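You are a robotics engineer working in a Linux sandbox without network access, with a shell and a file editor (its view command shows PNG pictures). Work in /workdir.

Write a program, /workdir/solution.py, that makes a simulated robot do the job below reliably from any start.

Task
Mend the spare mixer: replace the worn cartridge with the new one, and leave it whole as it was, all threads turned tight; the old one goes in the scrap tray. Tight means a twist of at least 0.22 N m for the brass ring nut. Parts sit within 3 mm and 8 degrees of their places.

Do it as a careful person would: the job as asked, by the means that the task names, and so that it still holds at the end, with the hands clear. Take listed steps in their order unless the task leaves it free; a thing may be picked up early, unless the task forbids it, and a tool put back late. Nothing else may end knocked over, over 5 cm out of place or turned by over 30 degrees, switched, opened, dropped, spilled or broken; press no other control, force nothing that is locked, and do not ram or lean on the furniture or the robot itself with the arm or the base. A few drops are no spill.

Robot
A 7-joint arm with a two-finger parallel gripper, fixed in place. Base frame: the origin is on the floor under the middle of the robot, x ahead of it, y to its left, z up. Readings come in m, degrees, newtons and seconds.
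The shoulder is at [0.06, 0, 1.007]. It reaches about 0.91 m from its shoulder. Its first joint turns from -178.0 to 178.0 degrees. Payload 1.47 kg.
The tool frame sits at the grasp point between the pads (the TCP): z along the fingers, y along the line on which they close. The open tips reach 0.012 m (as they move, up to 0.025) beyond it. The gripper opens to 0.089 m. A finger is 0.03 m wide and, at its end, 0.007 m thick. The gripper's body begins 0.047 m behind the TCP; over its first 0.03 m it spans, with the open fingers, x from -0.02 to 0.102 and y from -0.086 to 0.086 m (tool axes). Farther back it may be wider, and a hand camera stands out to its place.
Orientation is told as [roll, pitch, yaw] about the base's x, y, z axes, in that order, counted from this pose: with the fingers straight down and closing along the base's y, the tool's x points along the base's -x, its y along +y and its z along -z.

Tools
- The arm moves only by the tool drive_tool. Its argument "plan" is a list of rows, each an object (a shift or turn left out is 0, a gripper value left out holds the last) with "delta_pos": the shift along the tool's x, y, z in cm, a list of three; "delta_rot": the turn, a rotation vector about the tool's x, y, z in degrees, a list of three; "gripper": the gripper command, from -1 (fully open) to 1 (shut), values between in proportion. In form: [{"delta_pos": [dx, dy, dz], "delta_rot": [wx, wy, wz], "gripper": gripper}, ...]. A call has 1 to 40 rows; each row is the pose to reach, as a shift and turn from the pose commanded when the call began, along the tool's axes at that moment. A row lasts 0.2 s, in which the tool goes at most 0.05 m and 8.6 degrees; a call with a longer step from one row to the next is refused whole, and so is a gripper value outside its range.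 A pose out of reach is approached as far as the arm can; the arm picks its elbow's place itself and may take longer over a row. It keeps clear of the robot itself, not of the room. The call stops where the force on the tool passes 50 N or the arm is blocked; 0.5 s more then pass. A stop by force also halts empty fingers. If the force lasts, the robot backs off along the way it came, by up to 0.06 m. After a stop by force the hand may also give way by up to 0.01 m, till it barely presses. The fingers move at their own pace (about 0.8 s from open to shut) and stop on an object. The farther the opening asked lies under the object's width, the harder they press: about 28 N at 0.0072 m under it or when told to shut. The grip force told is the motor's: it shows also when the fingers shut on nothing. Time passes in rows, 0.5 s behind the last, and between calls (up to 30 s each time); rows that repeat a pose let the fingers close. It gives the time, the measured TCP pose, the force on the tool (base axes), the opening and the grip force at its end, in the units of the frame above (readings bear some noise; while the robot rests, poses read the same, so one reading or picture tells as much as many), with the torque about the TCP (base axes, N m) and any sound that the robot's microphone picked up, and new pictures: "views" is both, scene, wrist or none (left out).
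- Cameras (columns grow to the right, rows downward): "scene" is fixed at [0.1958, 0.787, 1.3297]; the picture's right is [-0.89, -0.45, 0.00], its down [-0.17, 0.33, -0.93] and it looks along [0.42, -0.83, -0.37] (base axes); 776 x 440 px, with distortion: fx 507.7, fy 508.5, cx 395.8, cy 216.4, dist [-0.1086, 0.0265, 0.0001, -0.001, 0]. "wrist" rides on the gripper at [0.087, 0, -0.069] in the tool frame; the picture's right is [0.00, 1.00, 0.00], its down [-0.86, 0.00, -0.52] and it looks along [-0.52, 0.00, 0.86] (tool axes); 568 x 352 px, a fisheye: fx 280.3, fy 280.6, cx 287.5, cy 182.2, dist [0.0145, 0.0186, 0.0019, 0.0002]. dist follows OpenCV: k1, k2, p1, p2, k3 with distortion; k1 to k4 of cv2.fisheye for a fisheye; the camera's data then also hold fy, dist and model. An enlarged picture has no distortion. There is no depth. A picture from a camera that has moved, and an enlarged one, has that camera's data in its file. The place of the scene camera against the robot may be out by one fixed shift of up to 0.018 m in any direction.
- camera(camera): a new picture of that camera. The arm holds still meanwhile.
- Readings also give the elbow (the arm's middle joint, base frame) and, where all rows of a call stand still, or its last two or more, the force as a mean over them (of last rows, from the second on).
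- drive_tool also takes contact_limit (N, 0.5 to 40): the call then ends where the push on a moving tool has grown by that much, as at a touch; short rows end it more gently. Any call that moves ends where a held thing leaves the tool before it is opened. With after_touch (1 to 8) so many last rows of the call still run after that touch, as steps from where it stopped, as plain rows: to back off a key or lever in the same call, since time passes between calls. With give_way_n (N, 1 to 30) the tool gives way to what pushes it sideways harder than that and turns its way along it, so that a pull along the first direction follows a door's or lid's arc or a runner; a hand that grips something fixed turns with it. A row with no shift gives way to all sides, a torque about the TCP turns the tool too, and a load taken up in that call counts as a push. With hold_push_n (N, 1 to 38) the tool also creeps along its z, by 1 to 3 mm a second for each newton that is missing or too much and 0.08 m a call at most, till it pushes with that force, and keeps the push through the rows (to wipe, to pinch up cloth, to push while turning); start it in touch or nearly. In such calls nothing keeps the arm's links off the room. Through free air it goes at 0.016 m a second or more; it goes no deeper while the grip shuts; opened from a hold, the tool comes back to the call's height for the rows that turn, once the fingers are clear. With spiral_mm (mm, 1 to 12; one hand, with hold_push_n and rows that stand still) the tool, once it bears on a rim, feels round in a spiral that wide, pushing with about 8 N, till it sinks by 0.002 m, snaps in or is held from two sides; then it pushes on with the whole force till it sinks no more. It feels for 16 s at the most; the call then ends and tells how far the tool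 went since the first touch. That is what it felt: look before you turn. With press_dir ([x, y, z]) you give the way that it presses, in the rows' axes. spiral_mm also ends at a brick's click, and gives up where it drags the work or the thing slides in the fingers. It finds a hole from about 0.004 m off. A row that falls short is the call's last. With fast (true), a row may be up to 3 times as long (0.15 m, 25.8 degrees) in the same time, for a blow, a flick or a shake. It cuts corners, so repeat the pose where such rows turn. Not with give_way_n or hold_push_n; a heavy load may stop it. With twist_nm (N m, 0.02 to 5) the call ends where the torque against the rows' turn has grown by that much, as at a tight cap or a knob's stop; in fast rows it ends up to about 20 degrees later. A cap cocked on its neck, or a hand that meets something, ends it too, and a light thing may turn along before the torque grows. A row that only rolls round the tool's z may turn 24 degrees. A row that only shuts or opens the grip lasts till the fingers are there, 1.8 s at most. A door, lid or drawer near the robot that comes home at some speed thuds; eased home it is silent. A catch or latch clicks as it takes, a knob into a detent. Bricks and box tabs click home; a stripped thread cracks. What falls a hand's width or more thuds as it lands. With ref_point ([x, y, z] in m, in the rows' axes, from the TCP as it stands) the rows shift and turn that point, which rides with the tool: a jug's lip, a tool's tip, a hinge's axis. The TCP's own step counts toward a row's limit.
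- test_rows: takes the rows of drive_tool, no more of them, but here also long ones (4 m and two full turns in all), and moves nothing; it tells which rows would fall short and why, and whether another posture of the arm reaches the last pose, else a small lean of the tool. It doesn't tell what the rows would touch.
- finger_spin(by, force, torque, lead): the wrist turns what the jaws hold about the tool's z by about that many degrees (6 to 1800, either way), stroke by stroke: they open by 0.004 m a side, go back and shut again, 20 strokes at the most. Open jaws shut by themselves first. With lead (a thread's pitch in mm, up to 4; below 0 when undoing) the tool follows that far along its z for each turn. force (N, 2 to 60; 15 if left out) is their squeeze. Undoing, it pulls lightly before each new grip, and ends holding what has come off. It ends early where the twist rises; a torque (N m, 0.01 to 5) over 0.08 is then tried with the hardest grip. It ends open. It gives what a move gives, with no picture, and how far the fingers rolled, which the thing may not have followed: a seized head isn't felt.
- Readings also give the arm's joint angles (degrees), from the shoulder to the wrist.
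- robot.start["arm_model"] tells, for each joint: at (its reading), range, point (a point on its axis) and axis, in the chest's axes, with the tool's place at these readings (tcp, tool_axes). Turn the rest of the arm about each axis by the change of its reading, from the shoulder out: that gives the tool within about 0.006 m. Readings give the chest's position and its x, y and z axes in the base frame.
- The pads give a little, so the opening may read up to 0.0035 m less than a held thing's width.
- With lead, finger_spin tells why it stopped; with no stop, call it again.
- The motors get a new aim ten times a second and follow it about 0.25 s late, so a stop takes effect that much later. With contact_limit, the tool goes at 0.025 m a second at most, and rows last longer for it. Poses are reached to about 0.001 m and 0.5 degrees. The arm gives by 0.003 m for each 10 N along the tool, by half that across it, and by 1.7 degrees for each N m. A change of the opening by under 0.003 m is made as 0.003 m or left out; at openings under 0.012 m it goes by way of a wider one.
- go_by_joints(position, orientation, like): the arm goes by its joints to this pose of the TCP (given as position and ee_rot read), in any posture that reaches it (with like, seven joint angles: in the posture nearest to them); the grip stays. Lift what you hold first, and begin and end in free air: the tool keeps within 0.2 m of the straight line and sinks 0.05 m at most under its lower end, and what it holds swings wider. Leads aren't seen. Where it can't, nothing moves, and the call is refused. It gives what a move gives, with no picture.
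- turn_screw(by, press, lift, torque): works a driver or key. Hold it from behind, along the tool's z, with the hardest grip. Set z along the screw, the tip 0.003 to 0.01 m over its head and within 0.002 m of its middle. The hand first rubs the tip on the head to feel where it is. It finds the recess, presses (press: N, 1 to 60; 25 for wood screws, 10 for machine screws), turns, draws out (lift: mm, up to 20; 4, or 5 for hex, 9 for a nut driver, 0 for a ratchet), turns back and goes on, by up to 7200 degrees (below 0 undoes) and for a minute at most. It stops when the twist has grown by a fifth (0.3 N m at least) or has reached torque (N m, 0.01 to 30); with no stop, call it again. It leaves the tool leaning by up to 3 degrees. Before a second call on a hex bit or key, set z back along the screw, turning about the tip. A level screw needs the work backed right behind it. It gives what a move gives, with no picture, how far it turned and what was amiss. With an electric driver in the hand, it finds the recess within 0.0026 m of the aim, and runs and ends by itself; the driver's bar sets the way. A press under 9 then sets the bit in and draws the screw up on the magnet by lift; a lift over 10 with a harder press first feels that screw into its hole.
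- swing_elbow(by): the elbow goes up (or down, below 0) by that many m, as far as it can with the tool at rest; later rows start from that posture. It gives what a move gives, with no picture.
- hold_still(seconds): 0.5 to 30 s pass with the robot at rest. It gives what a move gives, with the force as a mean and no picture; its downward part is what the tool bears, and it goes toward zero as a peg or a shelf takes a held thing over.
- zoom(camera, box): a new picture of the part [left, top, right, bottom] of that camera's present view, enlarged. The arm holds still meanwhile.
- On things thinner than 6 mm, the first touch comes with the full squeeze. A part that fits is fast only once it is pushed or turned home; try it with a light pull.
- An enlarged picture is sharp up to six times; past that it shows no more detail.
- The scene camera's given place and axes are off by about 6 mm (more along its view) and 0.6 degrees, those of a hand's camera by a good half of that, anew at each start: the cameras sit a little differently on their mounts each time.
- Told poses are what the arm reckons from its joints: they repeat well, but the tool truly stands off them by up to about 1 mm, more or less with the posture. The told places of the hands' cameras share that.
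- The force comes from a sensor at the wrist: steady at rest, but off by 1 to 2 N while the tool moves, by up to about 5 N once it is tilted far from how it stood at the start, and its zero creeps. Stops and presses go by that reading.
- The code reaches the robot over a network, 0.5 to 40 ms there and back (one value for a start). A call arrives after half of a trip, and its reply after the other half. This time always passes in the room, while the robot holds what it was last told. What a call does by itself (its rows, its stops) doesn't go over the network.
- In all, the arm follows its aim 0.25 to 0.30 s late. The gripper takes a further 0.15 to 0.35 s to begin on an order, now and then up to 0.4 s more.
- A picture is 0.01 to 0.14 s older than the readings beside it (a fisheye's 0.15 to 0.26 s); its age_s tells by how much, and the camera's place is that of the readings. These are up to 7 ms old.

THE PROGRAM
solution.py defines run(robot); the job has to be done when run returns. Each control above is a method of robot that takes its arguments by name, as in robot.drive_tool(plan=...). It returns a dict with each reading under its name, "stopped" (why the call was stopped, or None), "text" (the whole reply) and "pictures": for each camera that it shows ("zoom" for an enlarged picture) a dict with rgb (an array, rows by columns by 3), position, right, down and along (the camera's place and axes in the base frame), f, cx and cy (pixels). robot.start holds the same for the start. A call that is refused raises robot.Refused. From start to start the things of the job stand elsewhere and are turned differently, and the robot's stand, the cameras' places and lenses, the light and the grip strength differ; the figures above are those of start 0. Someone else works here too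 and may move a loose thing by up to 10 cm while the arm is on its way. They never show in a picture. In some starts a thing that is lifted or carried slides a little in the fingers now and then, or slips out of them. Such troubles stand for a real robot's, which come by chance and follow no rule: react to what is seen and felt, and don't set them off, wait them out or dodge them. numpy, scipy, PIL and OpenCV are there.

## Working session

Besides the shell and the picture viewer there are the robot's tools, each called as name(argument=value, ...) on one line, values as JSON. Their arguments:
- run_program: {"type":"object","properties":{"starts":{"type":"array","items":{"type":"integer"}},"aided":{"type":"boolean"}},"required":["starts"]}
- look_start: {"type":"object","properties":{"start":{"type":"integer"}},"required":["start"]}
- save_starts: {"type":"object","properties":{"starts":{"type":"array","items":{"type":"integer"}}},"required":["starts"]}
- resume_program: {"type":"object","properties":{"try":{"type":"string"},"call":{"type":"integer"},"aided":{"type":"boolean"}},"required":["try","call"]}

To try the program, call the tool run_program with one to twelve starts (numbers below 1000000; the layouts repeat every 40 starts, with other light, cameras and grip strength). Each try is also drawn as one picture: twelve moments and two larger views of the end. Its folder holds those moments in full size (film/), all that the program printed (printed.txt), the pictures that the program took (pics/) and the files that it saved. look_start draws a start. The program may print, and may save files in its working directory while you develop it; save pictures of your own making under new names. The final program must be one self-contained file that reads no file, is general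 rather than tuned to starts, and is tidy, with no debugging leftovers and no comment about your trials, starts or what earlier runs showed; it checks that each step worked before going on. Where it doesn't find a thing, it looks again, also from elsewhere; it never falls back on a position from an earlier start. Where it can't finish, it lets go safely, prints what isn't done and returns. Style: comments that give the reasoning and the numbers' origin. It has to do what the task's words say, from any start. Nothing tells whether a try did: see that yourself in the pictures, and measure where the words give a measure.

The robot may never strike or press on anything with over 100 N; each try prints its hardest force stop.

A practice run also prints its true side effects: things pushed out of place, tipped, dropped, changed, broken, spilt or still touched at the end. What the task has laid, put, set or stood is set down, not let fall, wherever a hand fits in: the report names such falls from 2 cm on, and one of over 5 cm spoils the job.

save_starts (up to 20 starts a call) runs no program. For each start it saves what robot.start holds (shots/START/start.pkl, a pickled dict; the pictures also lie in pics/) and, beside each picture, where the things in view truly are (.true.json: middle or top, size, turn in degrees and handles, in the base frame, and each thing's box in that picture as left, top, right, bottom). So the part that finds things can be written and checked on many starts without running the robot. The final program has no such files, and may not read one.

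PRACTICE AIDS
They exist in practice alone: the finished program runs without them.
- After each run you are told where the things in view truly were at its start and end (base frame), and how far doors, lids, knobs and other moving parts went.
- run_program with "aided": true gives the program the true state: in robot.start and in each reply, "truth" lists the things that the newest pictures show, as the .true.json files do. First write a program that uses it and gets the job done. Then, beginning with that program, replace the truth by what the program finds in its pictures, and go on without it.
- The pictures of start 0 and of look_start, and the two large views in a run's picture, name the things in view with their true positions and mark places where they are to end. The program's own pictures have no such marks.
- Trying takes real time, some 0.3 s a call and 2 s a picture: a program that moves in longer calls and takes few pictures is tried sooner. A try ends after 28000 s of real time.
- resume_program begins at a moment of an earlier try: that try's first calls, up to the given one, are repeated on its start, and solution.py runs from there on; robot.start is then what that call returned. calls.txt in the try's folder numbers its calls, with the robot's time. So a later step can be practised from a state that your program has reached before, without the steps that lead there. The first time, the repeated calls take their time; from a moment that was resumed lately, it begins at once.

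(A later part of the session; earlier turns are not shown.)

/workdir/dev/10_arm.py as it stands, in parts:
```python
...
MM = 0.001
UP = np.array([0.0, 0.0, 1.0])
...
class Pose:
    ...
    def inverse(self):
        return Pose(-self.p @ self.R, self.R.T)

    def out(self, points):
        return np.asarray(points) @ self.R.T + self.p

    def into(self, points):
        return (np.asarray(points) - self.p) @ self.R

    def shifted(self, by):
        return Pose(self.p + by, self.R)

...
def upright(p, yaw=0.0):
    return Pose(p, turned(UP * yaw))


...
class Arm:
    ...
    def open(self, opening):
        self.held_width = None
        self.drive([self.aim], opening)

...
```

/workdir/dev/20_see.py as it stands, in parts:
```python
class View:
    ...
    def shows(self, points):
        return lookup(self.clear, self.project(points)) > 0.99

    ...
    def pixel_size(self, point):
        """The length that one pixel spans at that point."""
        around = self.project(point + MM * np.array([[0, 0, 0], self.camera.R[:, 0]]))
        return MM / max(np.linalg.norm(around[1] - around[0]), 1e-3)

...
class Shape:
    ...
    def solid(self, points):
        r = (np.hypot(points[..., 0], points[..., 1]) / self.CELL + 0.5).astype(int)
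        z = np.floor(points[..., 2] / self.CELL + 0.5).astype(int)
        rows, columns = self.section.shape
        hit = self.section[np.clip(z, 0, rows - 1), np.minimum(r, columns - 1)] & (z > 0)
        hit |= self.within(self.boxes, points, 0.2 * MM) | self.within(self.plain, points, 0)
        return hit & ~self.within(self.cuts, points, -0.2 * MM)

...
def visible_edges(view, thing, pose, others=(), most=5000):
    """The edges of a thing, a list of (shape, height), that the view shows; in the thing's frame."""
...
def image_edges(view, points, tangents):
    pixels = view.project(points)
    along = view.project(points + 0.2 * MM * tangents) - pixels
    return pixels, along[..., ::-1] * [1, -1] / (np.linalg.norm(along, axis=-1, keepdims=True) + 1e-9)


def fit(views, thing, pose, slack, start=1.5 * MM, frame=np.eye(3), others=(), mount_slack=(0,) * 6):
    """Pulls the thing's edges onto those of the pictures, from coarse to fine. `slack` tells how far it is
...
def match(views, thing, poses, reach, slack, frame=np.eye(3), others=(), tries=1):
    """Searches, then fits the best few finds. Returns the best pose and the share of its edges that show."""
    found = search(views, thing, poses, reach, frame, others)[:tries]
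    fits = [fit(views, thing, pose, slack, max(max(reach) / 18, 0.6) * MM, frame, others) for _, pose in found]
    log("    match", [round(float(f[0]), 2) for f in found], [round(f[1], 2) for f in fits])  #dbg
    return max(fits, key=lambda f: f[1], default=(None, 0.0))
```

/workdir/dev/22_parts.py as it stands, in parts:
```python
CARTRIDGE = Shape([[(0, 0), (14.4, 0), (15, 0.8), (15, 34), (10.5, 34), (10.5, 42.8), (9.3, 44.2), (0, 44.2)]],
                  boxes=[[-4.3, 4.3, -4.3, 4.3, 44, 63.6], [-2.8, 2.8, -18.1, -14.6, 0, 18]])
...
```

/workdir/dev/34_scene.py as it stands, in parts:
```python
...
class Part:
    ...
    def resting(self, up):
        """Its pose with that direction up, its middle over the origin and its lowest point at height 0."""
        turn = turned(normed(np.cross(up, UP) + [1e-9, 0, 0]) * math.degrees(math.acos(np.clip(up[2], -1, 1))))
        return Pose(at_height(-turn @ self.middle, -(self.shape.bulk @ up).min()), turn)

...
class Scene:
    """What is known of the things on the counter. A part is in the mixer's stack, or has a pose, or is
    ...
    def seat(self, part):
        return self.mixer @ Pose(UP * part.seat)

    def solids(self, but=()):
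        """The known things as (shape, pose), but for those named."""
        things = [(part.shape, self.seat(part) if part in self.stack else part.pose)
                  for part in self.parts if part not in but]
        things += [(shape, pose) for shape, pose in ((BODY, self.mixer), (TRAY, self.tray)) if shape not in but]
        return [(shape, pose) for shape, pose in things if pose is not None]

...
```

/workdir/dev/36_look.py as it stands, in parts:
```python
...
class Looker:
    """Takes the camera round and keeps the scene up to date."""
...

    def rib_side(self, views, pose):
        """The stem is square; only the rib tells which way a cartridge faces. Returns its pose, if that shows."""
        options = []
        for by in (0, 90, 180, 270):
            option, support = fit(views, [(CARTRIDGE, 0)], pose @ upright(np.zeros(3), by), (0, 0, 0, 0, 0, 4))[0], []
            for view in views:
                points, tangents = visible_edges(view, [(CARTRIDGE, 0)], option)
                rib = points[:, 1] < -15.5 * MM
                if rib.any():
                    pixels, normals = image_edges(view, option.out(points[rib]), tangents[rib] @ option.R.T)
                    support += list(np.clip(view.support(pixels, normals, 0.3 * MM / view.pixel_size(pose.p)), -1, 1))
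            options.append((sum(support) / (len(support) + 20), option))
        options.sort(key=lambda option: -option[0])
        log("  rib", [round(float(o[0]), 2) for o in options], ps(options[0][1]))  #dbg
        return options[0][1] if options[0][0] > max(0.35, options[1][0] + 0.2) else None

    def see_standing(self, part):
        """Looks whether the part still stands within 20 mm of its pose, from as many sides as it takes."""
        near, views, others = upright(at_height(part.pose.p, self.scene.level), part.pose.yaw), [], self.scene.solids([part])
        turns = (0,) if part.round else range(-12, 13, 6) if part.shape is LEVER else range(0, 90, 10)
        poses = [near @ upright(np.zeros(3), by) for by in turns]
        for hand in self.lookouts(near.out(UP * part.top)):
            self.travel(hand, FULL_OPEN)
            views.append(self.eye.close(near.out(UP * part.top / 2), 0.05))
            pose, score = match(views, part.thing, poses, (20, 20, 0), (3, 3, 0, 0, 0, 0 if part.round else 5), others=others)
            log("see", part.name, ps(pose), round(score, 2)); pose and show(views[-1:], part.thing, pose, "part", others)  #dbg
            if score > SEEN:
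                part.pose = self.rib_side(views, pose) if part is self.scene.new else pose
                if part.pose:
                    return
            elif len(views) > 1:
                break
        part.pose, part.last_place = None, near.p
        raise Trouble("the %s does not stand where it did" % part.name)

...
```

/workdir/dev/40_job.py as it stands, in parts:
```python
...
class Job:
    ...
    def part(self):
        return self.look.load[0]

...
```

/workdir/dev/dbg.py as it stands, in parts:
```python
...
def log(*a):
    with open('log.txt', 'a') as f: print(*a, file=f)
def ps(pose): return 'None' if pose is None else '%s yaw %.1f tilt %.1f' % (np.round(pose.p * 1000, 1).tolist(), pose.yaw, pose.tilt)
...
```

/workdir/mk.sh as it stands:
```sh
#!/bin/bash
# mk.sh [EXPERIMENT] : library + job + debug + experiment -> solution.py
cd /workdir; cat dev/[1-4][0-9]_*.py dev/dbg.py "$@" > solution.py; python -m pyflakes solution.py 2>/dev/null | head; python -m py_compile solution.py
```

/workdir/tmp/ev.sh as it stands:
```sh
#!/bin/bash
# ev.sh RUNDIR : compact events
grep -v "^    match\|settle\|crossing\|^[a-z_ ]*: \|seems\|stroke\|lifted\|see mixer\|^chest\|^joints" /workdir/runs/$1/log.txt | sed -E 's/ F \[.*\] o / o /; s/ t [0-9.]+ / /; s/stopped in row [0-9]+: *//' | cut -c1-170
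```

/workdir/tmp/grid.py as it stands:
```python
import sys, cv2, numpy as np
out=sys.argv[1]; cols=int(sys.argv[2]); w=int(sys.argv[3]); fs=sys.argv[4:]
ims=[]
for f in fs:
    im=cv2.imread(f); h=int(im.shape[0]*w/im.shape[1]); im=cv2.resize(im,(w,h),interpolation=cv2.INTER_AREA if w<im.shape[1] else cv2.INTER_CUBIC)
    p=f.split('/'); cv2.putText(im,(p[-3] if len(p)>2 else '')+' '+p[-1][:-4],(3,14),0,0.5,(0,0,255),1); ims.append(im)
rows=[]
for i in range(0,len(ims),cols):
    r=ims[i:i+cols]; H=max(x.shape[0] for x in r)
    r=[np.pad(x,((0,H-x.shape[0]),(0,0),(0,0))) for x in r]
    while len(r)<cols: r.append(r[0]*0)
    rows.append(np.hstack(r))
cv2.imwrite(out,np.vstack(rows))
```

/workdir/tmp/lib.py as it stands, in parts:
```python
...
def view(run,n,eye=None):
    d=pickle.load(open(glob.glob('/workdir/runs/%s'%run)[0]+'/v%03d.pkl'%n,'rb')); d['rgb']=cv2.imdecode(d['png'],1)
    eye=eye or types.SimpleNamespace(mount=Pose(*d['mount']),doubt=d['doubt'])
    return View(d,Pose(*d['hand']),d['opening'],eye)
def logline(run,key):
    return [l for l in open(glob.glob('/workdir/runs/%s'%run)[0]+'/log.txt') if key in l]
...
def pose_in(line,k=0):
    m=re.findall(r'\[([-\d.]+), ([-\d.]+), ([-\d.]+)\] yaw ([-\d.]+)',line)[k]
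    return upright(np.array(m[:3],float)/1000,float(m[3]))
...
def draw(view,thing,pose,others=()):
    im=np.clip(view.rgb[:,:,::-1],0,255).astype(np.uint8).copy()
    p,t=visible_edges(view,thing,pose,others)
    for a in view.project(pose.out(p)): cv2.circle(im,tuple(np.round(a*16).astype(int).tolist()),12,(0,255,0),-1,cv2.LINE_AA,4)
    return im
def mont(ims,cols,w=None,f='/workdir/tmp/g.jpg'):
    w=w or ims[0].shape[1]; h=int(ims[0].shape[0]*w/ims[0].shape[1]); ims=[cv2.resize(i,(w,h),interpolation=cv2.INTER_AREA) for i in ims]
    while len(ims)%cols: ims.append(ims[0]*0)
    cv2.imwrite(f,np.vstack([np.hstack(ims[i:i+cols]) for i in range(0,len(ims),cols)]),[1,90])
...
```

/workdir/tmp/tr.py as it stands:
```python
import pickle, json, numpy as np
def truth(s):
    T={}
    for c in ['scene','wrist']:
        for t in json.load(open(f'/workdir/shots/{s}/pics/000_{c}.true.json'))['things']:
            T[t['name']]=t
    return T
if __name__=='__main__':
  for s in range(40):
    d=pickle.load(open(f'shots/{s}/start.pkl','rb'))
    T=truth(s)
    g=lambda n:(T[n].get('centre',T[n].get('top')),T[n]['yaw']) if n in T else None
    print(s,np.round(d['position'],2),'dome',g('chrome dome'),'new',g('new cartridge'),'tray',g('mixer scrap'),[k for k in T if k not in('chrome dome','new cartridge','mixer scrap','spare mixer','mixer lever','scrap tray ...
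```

```bash
cd /workdir && for s in 105 107 109; do echo == $s; tmp/ev.sh 040_start$s | grep -n "FAKE\|recognise\|STEP\|second" | awk '/FAKE/{f=1} f' | tail -n +1 | head -34; done
```

```text
== 105
40:FAKE DROP dome [548. -36. 151.] from axis 1
42:STEP finding the dome 443.5
43:recognise dome [ 547.  -37. 1020.] True [544.8, -37.2, 1057.3] yaw 5.9 tilt 178.6 0.21
44:recognise dome [548. -36. 894.] False None 0.0
46:recognise dome [526.   8. 894.] False [519.4, 26.9, 940.9] yaw -0.1 tilt 176.7 0.09
47:recognise dome [592. -16. 894.] False [584.7, -15.0, 920.8] yaw 163.7 tilt 87.9 0.19
48:recognise dome [505. -48. 894.] False [462.6, -72.3, 922.7] yaw 165.3 tilt 88.2 0.18
49:recognise dome [571. -72. 894.] False None 0.0
50:recognise dome [ 484. -104.  894.] False [499.1, -114.0, 920.3] yaw -22.3 tilt 88.5 0.19
51:recognise dome [ 550. -128.  894.] False [548.2, -128.6, 940.6] yaw 0.1 tilt 176.9 0.11
52:recognise dome [472. 204. 870.] False None 0.0
53:recognise dome [548. -36. 894.] True None 0.0
54:recognise dome [526.   8. 894.] True [542.3, 3.4, 919.1] yaw -30.1 tilt 68.8 0.13
55:recognise dome [592. -16. 894.] True None 0.0
56:recognise dome [505. -48. 894.] True [522.7, -24.4, 934.7] yaw -165.8 tilt 118.9 0.18
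57:recognise dome [571. -72. 894.] True None 0.0
58:recognise dome [ 484. -104.  894.] True [495.2, -117.6, 915.1] yaw -25.9 tilt 86.8 0.19
59:recognise dome [ 550. -128.  894.] True None 0.0
60:recognise dome [472. 204. 870.] True None 0.0
62:STEP finding the dome 600.9
63:recognise dome [ 547.  -37. 1020.] True [545.4, -38.0, 1057.2] yaw -0.1 tilt 178.2 0.25
64:recognise dome [548. -36. 894.] False None 0.0
66:recognise dome [866. 199. 866.] False [872.1, 224.5, 892.2] yaw 131.9 tilt 89.5 0.24
67:recognise dome [526.   8. 894.] False [518.7, 26.8, 941.3] yaw 0.1 tilt 176.1 0.09
68:recognise dome [592. -16. 894.] False [584.3, -14.8, 921.4] yaw 162.0 tilt 88.6 0.18
69:recognise dome [505. -48. 894.] False [461.6, -74.6, 920.6] yaw -10.2 tilt 90.3 0.16
70:recognise dome [571. -72. 894.] False None 0.0
71:recognise dome [ 484. -104.  894.] False [498.8, -113.8, 920.1] yaw -23.7 tilt 87.9 0.2
72:recognise dome [ 550. -128.  894.] False [531.5, -127.7, 920.9] yaw 163.9 tilt 80.9 0.34
73:recognise dome [472. 204. 870.] False [469.2, 197.5, 895.9] yaw -101.7 tilt 86.7 0.2
74:recognise dome [548. -36. 894.] True None 0.0
75:recognise dome [866. 199. 866.] True [866.9, 198.9, 887.0] yaw 149.9 tilt 66.4 0.25
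76:recognise dome [526.   8. 894.] True None 0.0
77:recognise dome [592. -16. 894.] True None 0.0
== 107
8:FAKE DROP lever [640. 169.  27.] from axis 225
10:STEP finding the lever 83.2
11:recognise lever [640. 169. 865.] False [640.5, 168.8, 865.0] yaw -60.0 tilt 0.2 0.67
12:second look [640.7, 168.5, 865.2] yaw -59.9 tilt 0.3 0.64
13:STEP taking off the dome 111.4
16:STEP taking off the ring nut 147.0
19:STEP taking off the worn cartridge 229.8
22:FAKE DROP worn cartridge [412. 503. 220.] from axis 181
24:STEP finding the worn cartridge 266.5
25:recognise worn cartridge [412. 503. 869.] False [411.9, 502.9, 869.0] yaw -51.7 tilt 0.3 0.6
26:second look [412.0, 503.3, 868.9] yaw -49.7 tilt 0.2 0.54
27:STEP standing up the worn cartridge 288.8
31:STEP scrapping the worn cartridge 321.2
36:STEP putting on the new cartridge 353.9
42:STEP fastening the new cartridge 394.4
44:STEP putting on the ring nut 410.3
48:FAKE DROP ring nut [500. 346. 201.] from axis 1
50:STEP finding the ring nut 442.6
51:recognise ring nut [ 500.  345. 1019.] True [501.2, 344.8, 1043.2] yaw -1.1 tilt 178.9 0.26
52:recognise ring nut [500. 346. 893.] False None 0.0
54:recognise ring nut [254. 499. 865.] False [233.7, 478.1, 885.0] yaw 132.6 tilt 91.2 0.26
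55:recognise ring nut [453. 331. 893.] False [465.8, 334.9, 914.4] yaw -120.2 tilt 96.9 0.22
56:recognise ring nut [487. 393. 893.] False [480.1, 391.6, 915.1] yaw 60.9 tilt 93.7 0.18
57:recognise ring nut [505. 302. 893.] False None 0.0
58:recognise ring nut [539. 364. 893.] False [517.8, 366.8, 912.7] yaw -118.7 tilt 83.8 0.15
59:recognise ring nut [558. 273. 893.] False [576.8, 273.8, 896.2] yaw 0.1 tilt 3.8 0.11
60:recognise ring nut [592. 334. 893.] False [591.4, 323.0, 922.5] yaw 3.0 tilt 172.1 0.12
61:recognise ring nut [411. 505. 869.] False [420.0, 501.0, 891.8] yaw -3.4 tilt 91.7 0.34
62:recognise ring nut [500. 346. 893.] True None 0.0
63:recognise ring nut [254. 499. 865.] True [267.4, 491.9, 880.9] yaw 119.9 tilt 66.1 0.17
64:recognise ring nut [453. 331. 893.] True [439.2, 341.4, 901.5] yaw -1.0 tilt 21.2 0.1
65:recognise ring nut [487. 393. 893.] True [482.1, 391.3, 918.7] yaw 53.7 tilt 114.1 0.19
66:recognise ring nut [505. 302. 893.] True [526.4, 292.7, 917.3] yaw -119.9 tilt 109.3 0.2
67:recognise ring nut [539. 364. 893.] True [558.6, 377.8, 905.7] yaw 14.9 tilt 64.9 0.13
== 109
18:FAKE DROP worn cartridge [603. 157. 221.] from axis 156
20:STEP finding the worn cartridge 237.9
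21:recognise worn cartridge [603. 157. 866.] False [636.6, 196.5, 881.0] yaw -52.1 tilt 88.2 0.25
23:recognise worn cartridge [620. 172. 866.] False [608.2, 176.2, 880.4] yaw -58.9 tilt 90.0 0.58
24:second look [608.0, 176.2, 881.0] yaw -58.1 tilt 90.3 0.63
25:STEP standing up the worn cartridge 319.1
29:STEP finding the worn cartridge 372.0
30:recognise worn cartridge [473. -41. 866.] False [486.4, -70.1, 880.0] yaw 19.1 tilt 89.8 0.63
31:second look [486.4, -70.1, 880.3] yaw 19.4 tilt 89.8 0.68
32:STEP standing up the worn cartridge 398.9
36:STEP scrapping the worn cartridge 425.8
40:FAKE DROP worn cartridge [598. 238.  94.] from axis 237
42:STEP finding the worn cartridge 461.6
43:recognise worn cartridge [598. 238. 870.] False [597.8, 237.9, 869.6] yaw 107.4 tilt 0.2 0.7
44:second look [597.7, 237.8, 869.7] yaw 103.9 tilt 0.2 0.69
45:STEP standing up the worn cartridge 486.6
49:STEP scrapping the worn cartridge 515.4
54:STEP putting on the new cartridge 554.5
62:STEP fastening the new cartridge 603.9
64:STEP putting on the ring nut 617.8
69:STEP fastening the ring nut 655.2
73:STEP putting on the dome 754.0
77:FAKE DROP dome [612.   1. 133.] from axis 0
79:STEP finding the dome 790.8
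80:recognise dome [6.12e+02 1.00e+00 1.02e+03] True [612.2, 0.4, 1056.7] yaw 0.8 tilt 179.2 0.22
81:recognise dome [612.   1. 894.] False None 0.0
83:recognise dome [570.  27. 894.] False [565.2, 50.8, 894.7] yaw -3.5 tilt 3.3 0.13
84:recognise dome [638.  43. 894.] False None 0.0
85:recognise dome [585. -32. 894.] False [588.2, -5.2, 921.5] yaw -172.4 tilt 92.5 0.21
86:recognise dome [652. -15. 894.] False [654.7, -42.9, 940.9] yaw 0.0 tilt 175.1 0.1
87:recognise dome [599. -90. 894.] False [596.8, -71.0, 894.4] yaw 2.0 tilt 5.2 0.16
88:recognise dome [667. -73. 894.] False [661.9, -82.9, 940.8] yaw 0.2 tilt 173.1 0.12
89:recognise dome [598. 238. 870.] False [586.8, 234.4, 895.4] yaw 38.4 tilt 95.9 0.21
90:recognise dome [612.   1. 894.] True None 0.0
```

```bash
cd /workdir && for s in 105 107 109; do ls runs/040_start$s | grep lost | head -8 | tr '\n' ' '; echo; done
```

```text
fit_038_lost0.jpg fit_038_lost1.jpg fit_049_lost0.jpg fit_049_lost1.jpg fit_051_lost0.jpg fit_051_lost1.jpg fit_053_lost0.jpg fit_053_lost1.jpg 
fit_015_lost0.jpg fit_015_lost1.jpg fit_026_lost0.jpg fit_026_lost1.jpg fit_042_lost0.jpg fit_042_lost1.jpg fit_053_lost0.jpg fit_053_lost1.jpg 
fit_021_lost0.jpg fit_021_lost1.jpg fit_030_lost0.jpg fit_030_lost1.jpg fit_034_lost0.jpg fit_034_lost1.jpg fit_040_lost0.jpg fit_040_lost1.jpg 
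```

```bash
cd /workdir && ls runs/040_start109 | grep lost | tr '\n' ' '; python tmp/grid.py tmp/g.jpg 4 380 runs/040_start105/fit_038_lost?.jpg runs/040_start107/fit_042_lost?.jpg
```

```text
fit_021_lost0.jpg fit_021_lost1.jpg fit_030_lost0.jpg fit_030_lost1.jpg fit_034_lost0.jpg fit_034_lost1.jpg fit_040_lost0.jpg fit_040_lost1.jpg fit_063_lost0.jpg fit_063_lost1.jpg fit_074_lost0.jpg fit_074_lost1.jpg fit_078_lost0.jpg fit_078_lost1.jpg fit_080_lost0.jpg fit_080_lost1.jpg fit_082_lost0.jpg fit_082_lost1.jpg fit_084_lost0.jpg fit_084_lost1.jpg fit_086_lost0.jpg fit_086_lost1.jpg fit_099_lost0.jpg fit_099_lost1.jpg fit_103_lost0.jpg fit_103_lost1.jpg fit_105_lost0.jpg fit_105_lost1.jpg fit_107_lost0.jpg fit_107_lost1.jpg fit_109_lost0.jpg fit_109_lost1.jpg fit_111_lost0.jpg fit_111_lost1.jpg fit_113_lost0.jpg fit_113_lost1.jpg fit_124_lost0.jpg fit_124_lost1.jpg fit_126_lost0.jpg fit_126_lost1.jpg fit_130_lost0.jpg fit_130_lost1.jpg fit_132_lost0.jpg fit_132_lost1.jpg fit_136_lost0.jpg fit_136_lost1.jpg fit_138_lost0.jpg fit_138_lost1.jpg fit_140_lost0.jpg fit_140_lost1.jpg fit_142_lost0.jpg fit_142_lost1.jpg fit_144_lost0.jpg fit_144_lost1.jpg fit_146_lost0.jpg fit_146_lost1.jpg fit_157_lost0.jpg fit_157_lost1.jpg fit_161_lost0.jpg fit_161_lost1.jpg fit_163_lost0.jpg fit_163_lost1.jpg fit_165_lost0.jpg fit_165_lost1.jpg fit_167_lost0.jpg fit_167_lost1.jpg fit_169_lost0.jpg fit_169_lost1.jpg fit_186_lost0.jpg fit_186_lost1.jpg fit_188_lost0.jpg fit_188_lost1.jpg fit_190_lost0.jpg fit_190_lost1.jpg fit_192_lost0.jpg fit_192_lost1.jpg fit_194_lost0.jpg fit_194_lost1.jpg fit_196_lost0.jpg fit_196_lost1.jpg fit_207_lost0.jpg fit_207_lost1.jpg fit_209_lost0.jpg fit_209_lost1.jpg fit_211_lost0.jpg fit_211_lost1.jpg fit_219_lost0.jpg fit_219_lost1.jpg fit_223_lost0.jpg fit_223_lost1.jpg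 fit_225_lost0.jpg fit_225_lost1.jpg fit_227_lost0.jpg fit_227_lost1.jpg fit_238_lost0.jpg fit_238_lost1.jpg fit_242_lost0.jpg fit_242_lost1.jpg fit_246_lost0.jpg fit_246_lost1.jpg fit_248_lost0.jpg fit_248_lost1.jpg fit_250_lost0.jpg fit_250_lost1.jpg fit_263_lost0.jpg fit_263_lost1.jpg fit_267_lost0.jpg fit_267_lost1.jpg fit_269_lost0.jpg fit_269_lost1.jpg fit_271_lost0.jpg fit_271_lost1.jpg fit_273_lost0.jpg fit_273_lost1.jpg fit_275_lost0.jpg fit_275_lost1.jpg 
```

View /workdir/tmp/g.jpg

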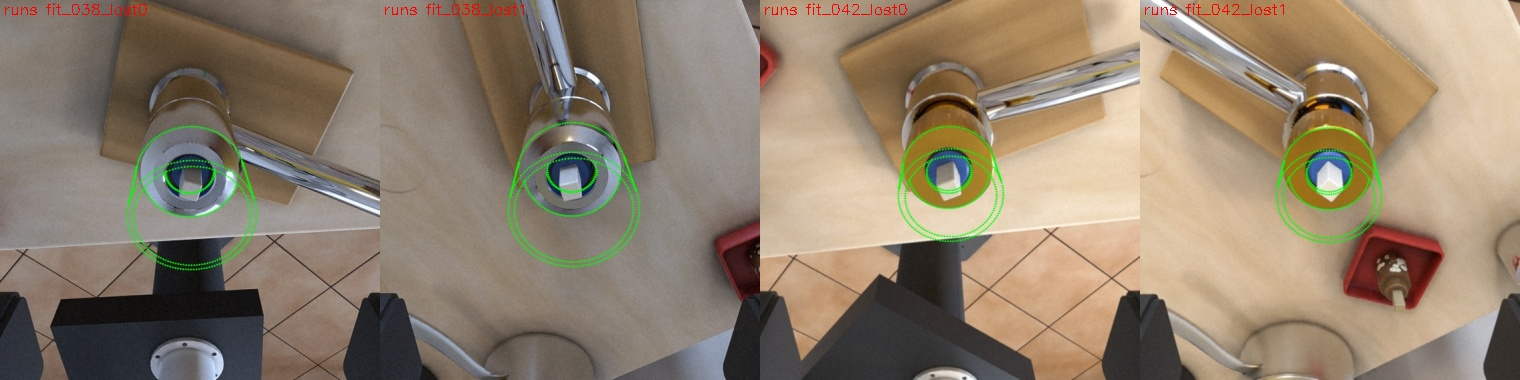

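```bash
cd /workdir && ./mk.sh && cat > tmp/t_seat.py <<'E'
from lib import *
S.show=lambda *a,**k:None
for run,ns,stack,name in (('040_start105',(37,38),('worn','nut'),'dome'),('040_start107',(41,42),('new',),'nut'),('040_start109',(62,63),('new','nut'),'dome')):
    sc=Scene(); sc.mixer=pose_in(logline(run,'touched')[0]); sc.level=sc.mixer.p[2]
    sc.stack=[getattr(sc,n) for n in stack]; part=getattr(sc,name)
    vs=[view(run,n) for n in ns]
    others=sc.solids([part])
    rest=part.resting(UP); rest=rest.shifted(UP*0.015-rest.out(UP*part.top/2))
    point=sc.mixer.out(UP*(sc.mixer_top-0.015))
    pose,score=match(vs,part.thing,[upright(point)@rest],(20,20,20),(4,4,4,8,8,8))
    own = pose.out(0.8 * part.shape.bulk + 0.2 * UP * part.top / 2)
    print(run,name,'general',ps(sc.seat(part).inverse()@pose),round(score,2),'inside',sum(shape.solid(place.into(own)).mean() for shape, place in others))
    pose,score=match(vs,part.thing,[sc.seat(part).shifted(UP*part.play/2)],(0,0,part.play/2/MM),(0.5,0.5,2,0,0,0),others=others)
    print('   seat',ps(sc.seat(part).inverse()@pose),round(score,2))
    sc.stack.append(part); nxt={'dome':sc.lever,'nut':sc.dome}[name]
    pose,score=match(vs,nxt.thing,[sc.seat(nxt).shifted(UP*nxt.play/2)],(0,0,nxt.play/2/MM),(0.5,0.5,2,0,0,0),others=sc.solids([nxt]))
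    print('   false',nxt.name,ps(sc.seat(nxt).inverse()@pose),round(score,2))
E
cd tmp && python t_seat.py | grep -v "^    match"; cd ..; tmp/ev.sh 040_start106 | grep -n "" | sed -n '/putting on the new/,/fastening the new/p' | head -70
```

```text
040_start105 dome general [-0.2, -0.1, 12.7] yaw 111.9 tilt 3.3 0.26 inside 0.20610687022900764
   seat [0.0, -0.1, 1.3] yaw -0.0 tilt 0.0 0.68
   false lever [0.1, 0.3, 6.6] yaw -0.0 tilt 0.0 0.14
040_start107 nut general [-0.6, 6.7, 15.6] yaw 29.4 tilt 5.8 0.26 inside 0.10476190476190476
   seat [0.1, 0.2, 4.7] yaw 0.0 tilt 0.0 0.73
   false dome [-0.2, 0.2, 3.4] yaw 0.0 tilt 0.0 0.22
040_start109 dome general [-0.1, 0.0, 14.5] yaw 77.9 tilt 0.4 0.24 inside 0.21755725190839695
   seat [-0.2, 0.2, 0.8] yaw 0.0 tilt 0.0 0.69
   false lever [-0.5, -0.2, 3.9] yaw 0.0 tilt 0.0 0.09
41:STEP putting on the new cartridge 375.2
42:see new cartridge [509.7, 180.1, 866.2] yaw 32.0 tilt 0.0 0.57
43:  rib [0.55, 0.07, 0.0, -0.06] [509.7, 180.1, 866.2] yaw -59.6 tilt 0.0
44:shift new cartridge [ 0. -0. 33.] 0.246 w 0.03 hand [509.0, 175.9, 913.1] yaw -100.0 tilt 165.0 to tilt 0 hand tilt 165
45:   grip new cartridge [508.9, 175.8, 912.9] o 0.0297 27.7   J [4, 2, 13, 126, 18, 46, 105]
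46:   set down new cartridge, off by 0.0 [638.0, -297.5, 912.9] o 0.0297 28.0 J [-26, 37, -8, 76, 22, 67, 90]
47:STEP putting on the new cartridge 410.3
48:see new cartridge [640.9, -294.3, 866.2] yaw -90.9 tilt 0.0 0.61
49:  rib [0.51, 0.1, 0.1, 0.0] [640.9, -294.3, 866.2] yaw -2.3 tilt 0.0
50:   grip new cartridge [641.2, -293.5, 936.1] o 0.0092 28.3   J [-28, 39, 2, 67, -1, 74, -24]
51:see held new cartridge [ 0.8  0.3 -0.7] [0.  0.2 0. ] 0.58
52:   lowered to 19.3 [624.8, -105.8, 1059.7] o 0.0088 27.4 J [-1, 20, -13, 76, 5, 84, 112]
53:   pushed to 19.2 [624.7, -106.0, 1059.6] o 0.0088 27.9   J [-1, 20, -13, 76, 5, 84, 112]
54:see held new cartridge [-0.  -0.  -0.1] [-0.  -0.1  0. ] 0.59
55:   lowered to 19.4 [624.9, -105.4, 1059.7] o 0.0088 28.2 J [-1, 20, -13, 76, 5, 84, 112]
56:   pushed to 19.3 [624.8, -105.6, 1059.6] o 0.0088 27.7   J [-1, 20, -13, 76, 5, 84, 112]
57:see held new cartridge [-0. -0. -0.] [ 0. -0. -0.] 0.59
58:   lowered to 19.6 [624.8, -105.3, 1059.9] o 0.0088 27.9 J [-1, 20, -13, 76, 5, 84, 111]
59:   pushed to 19.5 [625.4, -104.5, 1059.8] o 0.0088 28.0   J [0, 21, -14, 76, 5, 84, 112]
60:see held new cartridge [-0.1  0.1  0.1] [-0. -0.  0.] 0.59
61:   lowered to 19.4 [624.5, -105.6, 1059.9] o 0.0088 28.2 J [0, 20, -14, 76, 5, 84, 112]
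62:   pushed to 18.9 [622.3, -106.7, 1059.4] o 0.0092 27.6   J [0, 19, -14, 78, 5, 83, 112]
63:   TROUBLE the new cartridge does not go into its place [620.0, -106.9, 1078.4] o 0.0092 27.9   J [0, 20, -14, 73, 5, 87, 111]
64:STEP setting down the new cartridge 525.0
65:   set down new cartridge, off by 0.5 [640.6, -293.1, 936.0] o 0.0092 27.9 J [-26, 39, -1, 68, 0, 74, -27]
66:STEP putting on the new cartridge 537.1
67:see new cartridge [640.2, -293.1, 866.2] yaw 88.6 tilt 0.0 0.6
68:  rib [0.52, 0.17, 0.06, 0.0] [640.2, -293.1, 866.2] yaw -91.0 tilt 0.0
69:   grip new cartridge [640.6, -293.2, 935.6] o 0.0092 27.4   J [-26, 39, -1, 67, 1, 74, -26]
70:FAKE DROP new cartridge [ 641. -293.   71.] from axis 188
71:   TROUBLE dropped [640.8, -293.4, 937.6] o 0.0161 0.1   J [-26, 39, -1, 67, 1, 74, -26]
72:STEP finding the new cartridge 556.5
73:recognise new cartridge [ 641. -293.  866.] False [640.4, -293.0, 866.5] yaw -93.2 tilt 0.1 0.69
74:second look [640.3, -292.9, 866.2] yaw -94.5 tilt 0.1 0.7
75:STEP putting on the new cartridge 584.6
76:see new cartridge [640.2, -293.1, 866.2] yaw -95.3 tilt 0.0 0.67
77:  rib [0.54, 0.08, 0.0, -0.06] [640.2, -293.1, 866.2] yaw -95.3 tilt 0.0
78:   grip new cartridge [640.1, -293.2, 935.8] o 0.0092 27.8   J [-25, 38, -3, 68, 2, 74, -23]
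79:see held new cartridge [ 0.6  0.2 -0.2] [-0.   0.9 -0. ] 0.68
80:   lowered to 0.2 [624.5, -106.2, 1040.8] o 0.0092 27.8 J [-8, 20, -4, 78, 1, 82, 24]
81:STEP fastening the new cartridge 623.4
```

```bash
cd /workdir && ls runs/040_start106 | grep "_part" | tr '\n' ' '; grep -n "see new\|rib" runs/040_start106/log.txt
```

```text
fit_033_part0.jpg fit_035_part0.jpg fit_036_part0.jpg fit_049_part0.jpg fit_054_part0.jpg fit_060_part0.jpg fit_065_part0.jpg fit_071_part0.jpg fit_077_part0.jpg 82:see new cartridge [509.7, 180.1, 866.2] yaw 32.0 tilt 0.0 0.57
83:  rib [0.55, 0.07, 0.0, -0.06] [509.7, 180.1, 866.2] yaw -59.6 tilt 0.0
90:see new cartridge [640.9, -294.3, 866.2] yaw -90.9 tilt 0.0 0.61
91:  rib [0.51, 0.1, 0.1, 0.0] [640.9, -294.3, 866.2] yaw -2.3 tilt 0.0
123:see new cartridge [640.2, -293.1, 866.2] yaw 88.6 tilt 0.0 0.6
124:  rib [0.52, 0.17, 0.06, 0.0] [640.2, -293.1, 866.2] yaw -91.0 tilt 0.0
136:see new cartridge [640.2, -293.1, 866.2] yaw -95.3 tilt 0.0 0.67
137:  rib [0.54, 0.08, 0.0, -0.06] [640.2, -293.1, 866.2] yaw -95.3 tilt 0.0
```

```bash
cd /workdir && cat > tmp/t_rib.py <<'E'
from lib import *
run='040_start106'
ims=[]
for n,yaws in ((36,(-2.3,-91)),(49,(-2.3,-91))):
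    v=view(run,n); ims.append(np.clip(v.rgb[:,:,::-1],0,255).astype(np.uint8))
    for y in yaws: ims.append(draw(v,[(CARTRIDGE,0)],upright([0.6409,-0.2943,0.8662] if n==36 else [0.6402,-0.2931,0.8662],y)))
mont(ims,3,520)
E
cd tmp && python t_rib.py
```

```text
(no output)
```

View /workdir/tmp/g.jpg

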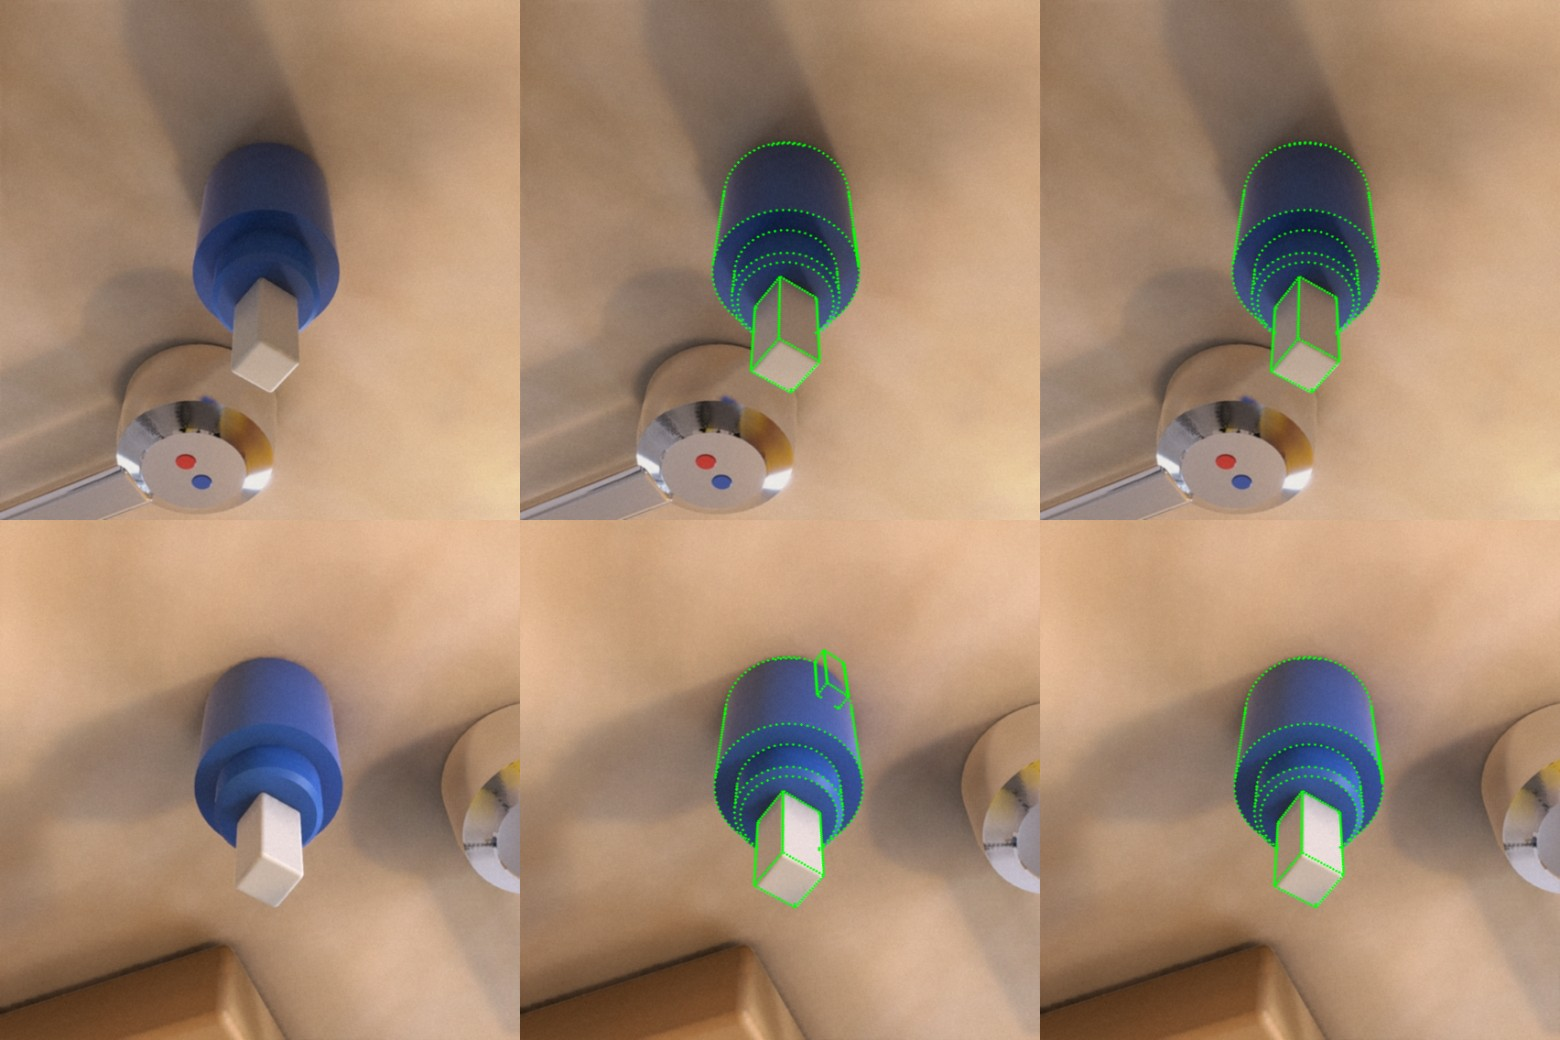

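```bash
cd /workdir && python - <<'E'
import re
p='dev/36_look.py'; s=open(p).read()
old=s[s.index("    def rib_side"):s.index("    def see_standing")]
new='''    def rib_side(self, views, pose):
        """The stem is square; only the rib tells which way a cartridge faces. Returns its pose, if that shows.
        Edges of the rib that fall together with those of the plain body prove nothing."""
        options = []
        for by in (0, 90, 180, 270):
            option, support = fit(views, [(CARTRIDGE, 0)], pose @ upright(np.zeros(3), by), (0, 0, 0, 0, 0, 4))[0], []
            for view in views:
                points, tangents = visible_edges(view, [(CARTRIDGE, 0)], option)
                pixels, normals = image_edges(view, option.out(points), tangents @ option.R.T)
                rib, pixel = points[:, 1] < -15.5 * MM, view.pixel_size(pose.p)
                rib &= cKDTree(pixels[points[:, 1] > -14.5 * MM]).query(pixels)[0] * pixel > 1.2 * MM
                if rib.any():
                    support += list(np.clip(view.support(pixels[rib], normals[rib], 0.3 * MM / pixel), -1, 1))
            options.append((sum(support) / (len(support) + 20), option))
            log("   n", len(support))  #dbg
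        options.sort(key=lambda option: -option[0])
        log("  rib", [round(float(o[0]), 2) for o in options], ps(options[0][1]))  #dbg
        return options[0][1] if options[0][0] > max(0.35, options[1][0] + 0.2) else None

'''
open(p,'w').write(s.replace(old,new))
E
./mk.sh; cat > tmp/t_rib2.py <<'E'
from lib import *
out=[]
S.log=lambda *a: out.append(a)
for d in sorted(glob.glob('/workdir/runs/03[6-9]_start*')+glob.glob('/workdir/runs/040_start*')):
    run=os.path.basename(d)
    if not os.path.exists(d+'/log.txt'): continue
    lines=open(d+'/log.txt').read().split('\n')
    parts=sorted(int(f.split('fit_')[1][:3]) for f in glob.glob(d+'/fit_*_part0.jpg'))
    sees=[(i,l) for i,l in enumerate(lines) if re.match(r'see (new cartridge|worn cartridge|ring nut|dome|lever) \[',l)]
    if len(sees)!=len(parts): print(run,'skip'); continue
    vs=[];last=None
    for (i,l),n in zip(sees,parts):
        if 'new' not in l or 'rib' not in lines[i+1]: vs=[]; continue
        if last!=n-1: vs=[]
        last=n; vs.append(view(run,n)); out.clear()
        r=Looker.rib_side(None,vs,pose_in(l))
        old=lines[i+1].strip()
        print(run,n,old[4:old.index(']')+1],old.split('yaw')[1].split()[0],'->',[a[1] for a in out[:4]],out[4][1],r and round(r.yaw))
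E
cd tmp && python t_rib2.py
```

```text
038_start100 21 [0.46, 0.01, 0.0, -0.02] -54.0 -> [79, 90, 0, 35] [0.44, 0.0, -0.02, -0.04] -54
038_start83 21 [0.64, 0.19, 0.0, -0.03] 69.1 -> [39, 80, 90, 0] [0.6, 0.19, 0.0, -0.02] 69
038_start84 21 [0.44, 0.05, 0.0, -0.03] -158.1 -> [90, 83, 38, 0] [0.51, 0.05, 0.0, -0.03] -158
038_start86 21 [0.62, 0.47, 0.07, 0.0] 162.7 -> [76, 89, 0, 0] [0.61, 0.0, 0.0, 0.0] 163
038_start86 22 [0.59, 0.16, 0.04, 0.0] 162.4 -> [146, 89, 49, 84] [0.58, 0.18, 0.0, -0.07] 162
038_start87 21 [0.43, 0.03, 0.0, -0.02] -123.6 -> [90, 82, 36, 0] [0.51, 0.03, 0.0, -0.02] -123
039_start101 21 [0.07, 0.0, 0.0, -0.14] 72.5 -> [53, 0, 60, 86] [0.08, 0.0, 0.0, -0.12] None
039_start101 22 [0.65, 0.05, -0.07, -0.09] 158.4 -> [54, 90, 136, 136] [0.65, 0.06, -0.05, -0.08] 159
039_start102 34 [0.47, 0.04, 0.0, -0.07] -147.3 -> [90, 78, 49, 0] [0.49, 0.04, 0.0, -0.07] -147
039_start102 35 [0.5, 0.01, 0.0, -0.13] -150.5 -> [40, 0, 90, 79] [0.55, 0.01, 0.0, -0.11] -150
039_start103 21 [0.07, 0.02, 0.0, -0.05] 36.6 -> [90, 77, 35, 0] [0.07, 0.0, -0.02, -0.06] None
039_start103 22 [0.55, 0.12, -0.02, -0.05] -56.0 -> [178, 78, 35, 88] [0.55, 0.13, -0.06, -0.06] -56
039_start104 21 [0.0, -0.0, -0.03, -0.14] -59.2 -> [51, 84, 62, 0] [0.0, -0.0, -0.01, -0.12] None
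039_start104 22 [0.48, 0.09, -0.0, -0.13] -54.6 -> [145, 91, 58, 79] [0.47, 0.09, 0.01, -0.11] -55
039_start105 21 [0.32, 0.03, 0.02, 0.0] 137.7 -> [76, 0, 0, 89] [0.02, 0.0, 0.0, -0.05] None
039_start105 22 [0.6, 0.05, 0.01, 0.01] -136.0 -> [76, 51, 83, 150] [0.59, 0.01, -0.04, -0.06] -136
039_start106 21 [0.0, -0.01, -0.02, -0.06] -62.2 -> [90, 80, 35, 0] [0.0, -0.02, -0.04, -0.07] None
039_start106 22 [0.65, -0.02, -0.02, -0.07] -61.5 -> [90, 81, 116, 89] [0.65, -0.02, -0.06, -0.11] -62
039_start107 21 [0.51, 0.11, 0.02, 0.0] -102.4 -> [89, 77, 0, 0] [0.11, 0.0, 0.0, -0.05] None
039_start108 21 [0.01, 0.0, -0.02, -0.07] 70.9 -> [58, 0, 56, 85] [0.01, 0.0, -0.01, -0.04] None
039_start108 22 [0.62, 0.0, -0.0, -0.05] 159.9 -> [54, 90, 133, 77] [0.62, 0.0, -0.01, -0.03] 160
039_start109 21 [0.02, 0.0, 0.0, -0.1] 16.2 -> [59, 77, 54, 0] [0.01, 0.01, 0.0, -0.06] None
039_start109 22 [0.62, 0.13, 0.02, -0.1] -74.6 -> [59, 77, 141, 89] [0.62, 0.14, 0.02, -0.06] -74
039_start110 21 [0.61, 0.28, 0.11, 0.0] 35.3 -> [89, 78, 0, 0] [0.62, 0.06, 0.0, 0.0] 35
040_start104 25 [0.0, -0.01, -0.01, -0.11] -60.0 -> [51, 84, 60, 0] [0.01, 0.0, -0.01, -0.1] None
040_start104 26 [0.42, 0.15, 0.1, -0.13] -54.9 -> [145, 91, 56, 78] [0.4, 0.1, -0.02, -0.12] -55
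040_start105 21 [0.53, 0.05, 0.02, 0.0] -137.1 -> [90, 77, 0, 0] [0.01, 0.0, 0.0, -0.01] None
040_start106 35 [0.55, 0.07, 0.0, -0.06] -59.6 -> [80, 45, 0, 90] [0.57, 0.09, 0.0, -0.05] -60
040_start106 36 [0.51, 0.1, 0.1, 0.0] -2.3 -> [0, 0, 76, 90] [0.1, 0.03, 0.0, 0.0] None
040_start106 49 [0.52, 0.17, 0.06, 0.0] -91.0 -> [90, 0, 0, 76] [0.18, 0.0, 0.0, 0.0] None
040_start106 54 [0.54, 0.08, 0.0, -0.06] -95.3 -> [51, 80, 65, 0] [0.54, 0.08, 0.0, -0.02] -95
040_start107 31 [0.46, 0.11, 0.0, -0.02] -102.6 -> [89, 77, 30, 0] [0.55, 0.11, 0.0, -0.07] -102
040_start108 29 [0.01, 0.0, -0.04, -0.11] 67.1 -> [63, 0, 51, 79] [0.01, 0.0, -0.02, -0.05] None
040_start108 30 [0.59, 0.01, -0.02, -0.06] 158.2 -> [60, 90, 134, 115] [0.59, 0.01, -0.03, -0.03] 158
040_start109 45 [0.03, 0.0, -0.01, -0.07] 17.0 -> [59, 78, 54, 0] [0.04, 0.0, -0.01, -0.05] None
040_start109 46 [0.6, 0.01, 0.01, -0.06] -78.1 -> [140, 110, 54, 90] [0.6, 0.03, 0.0, -0.06] -78
```

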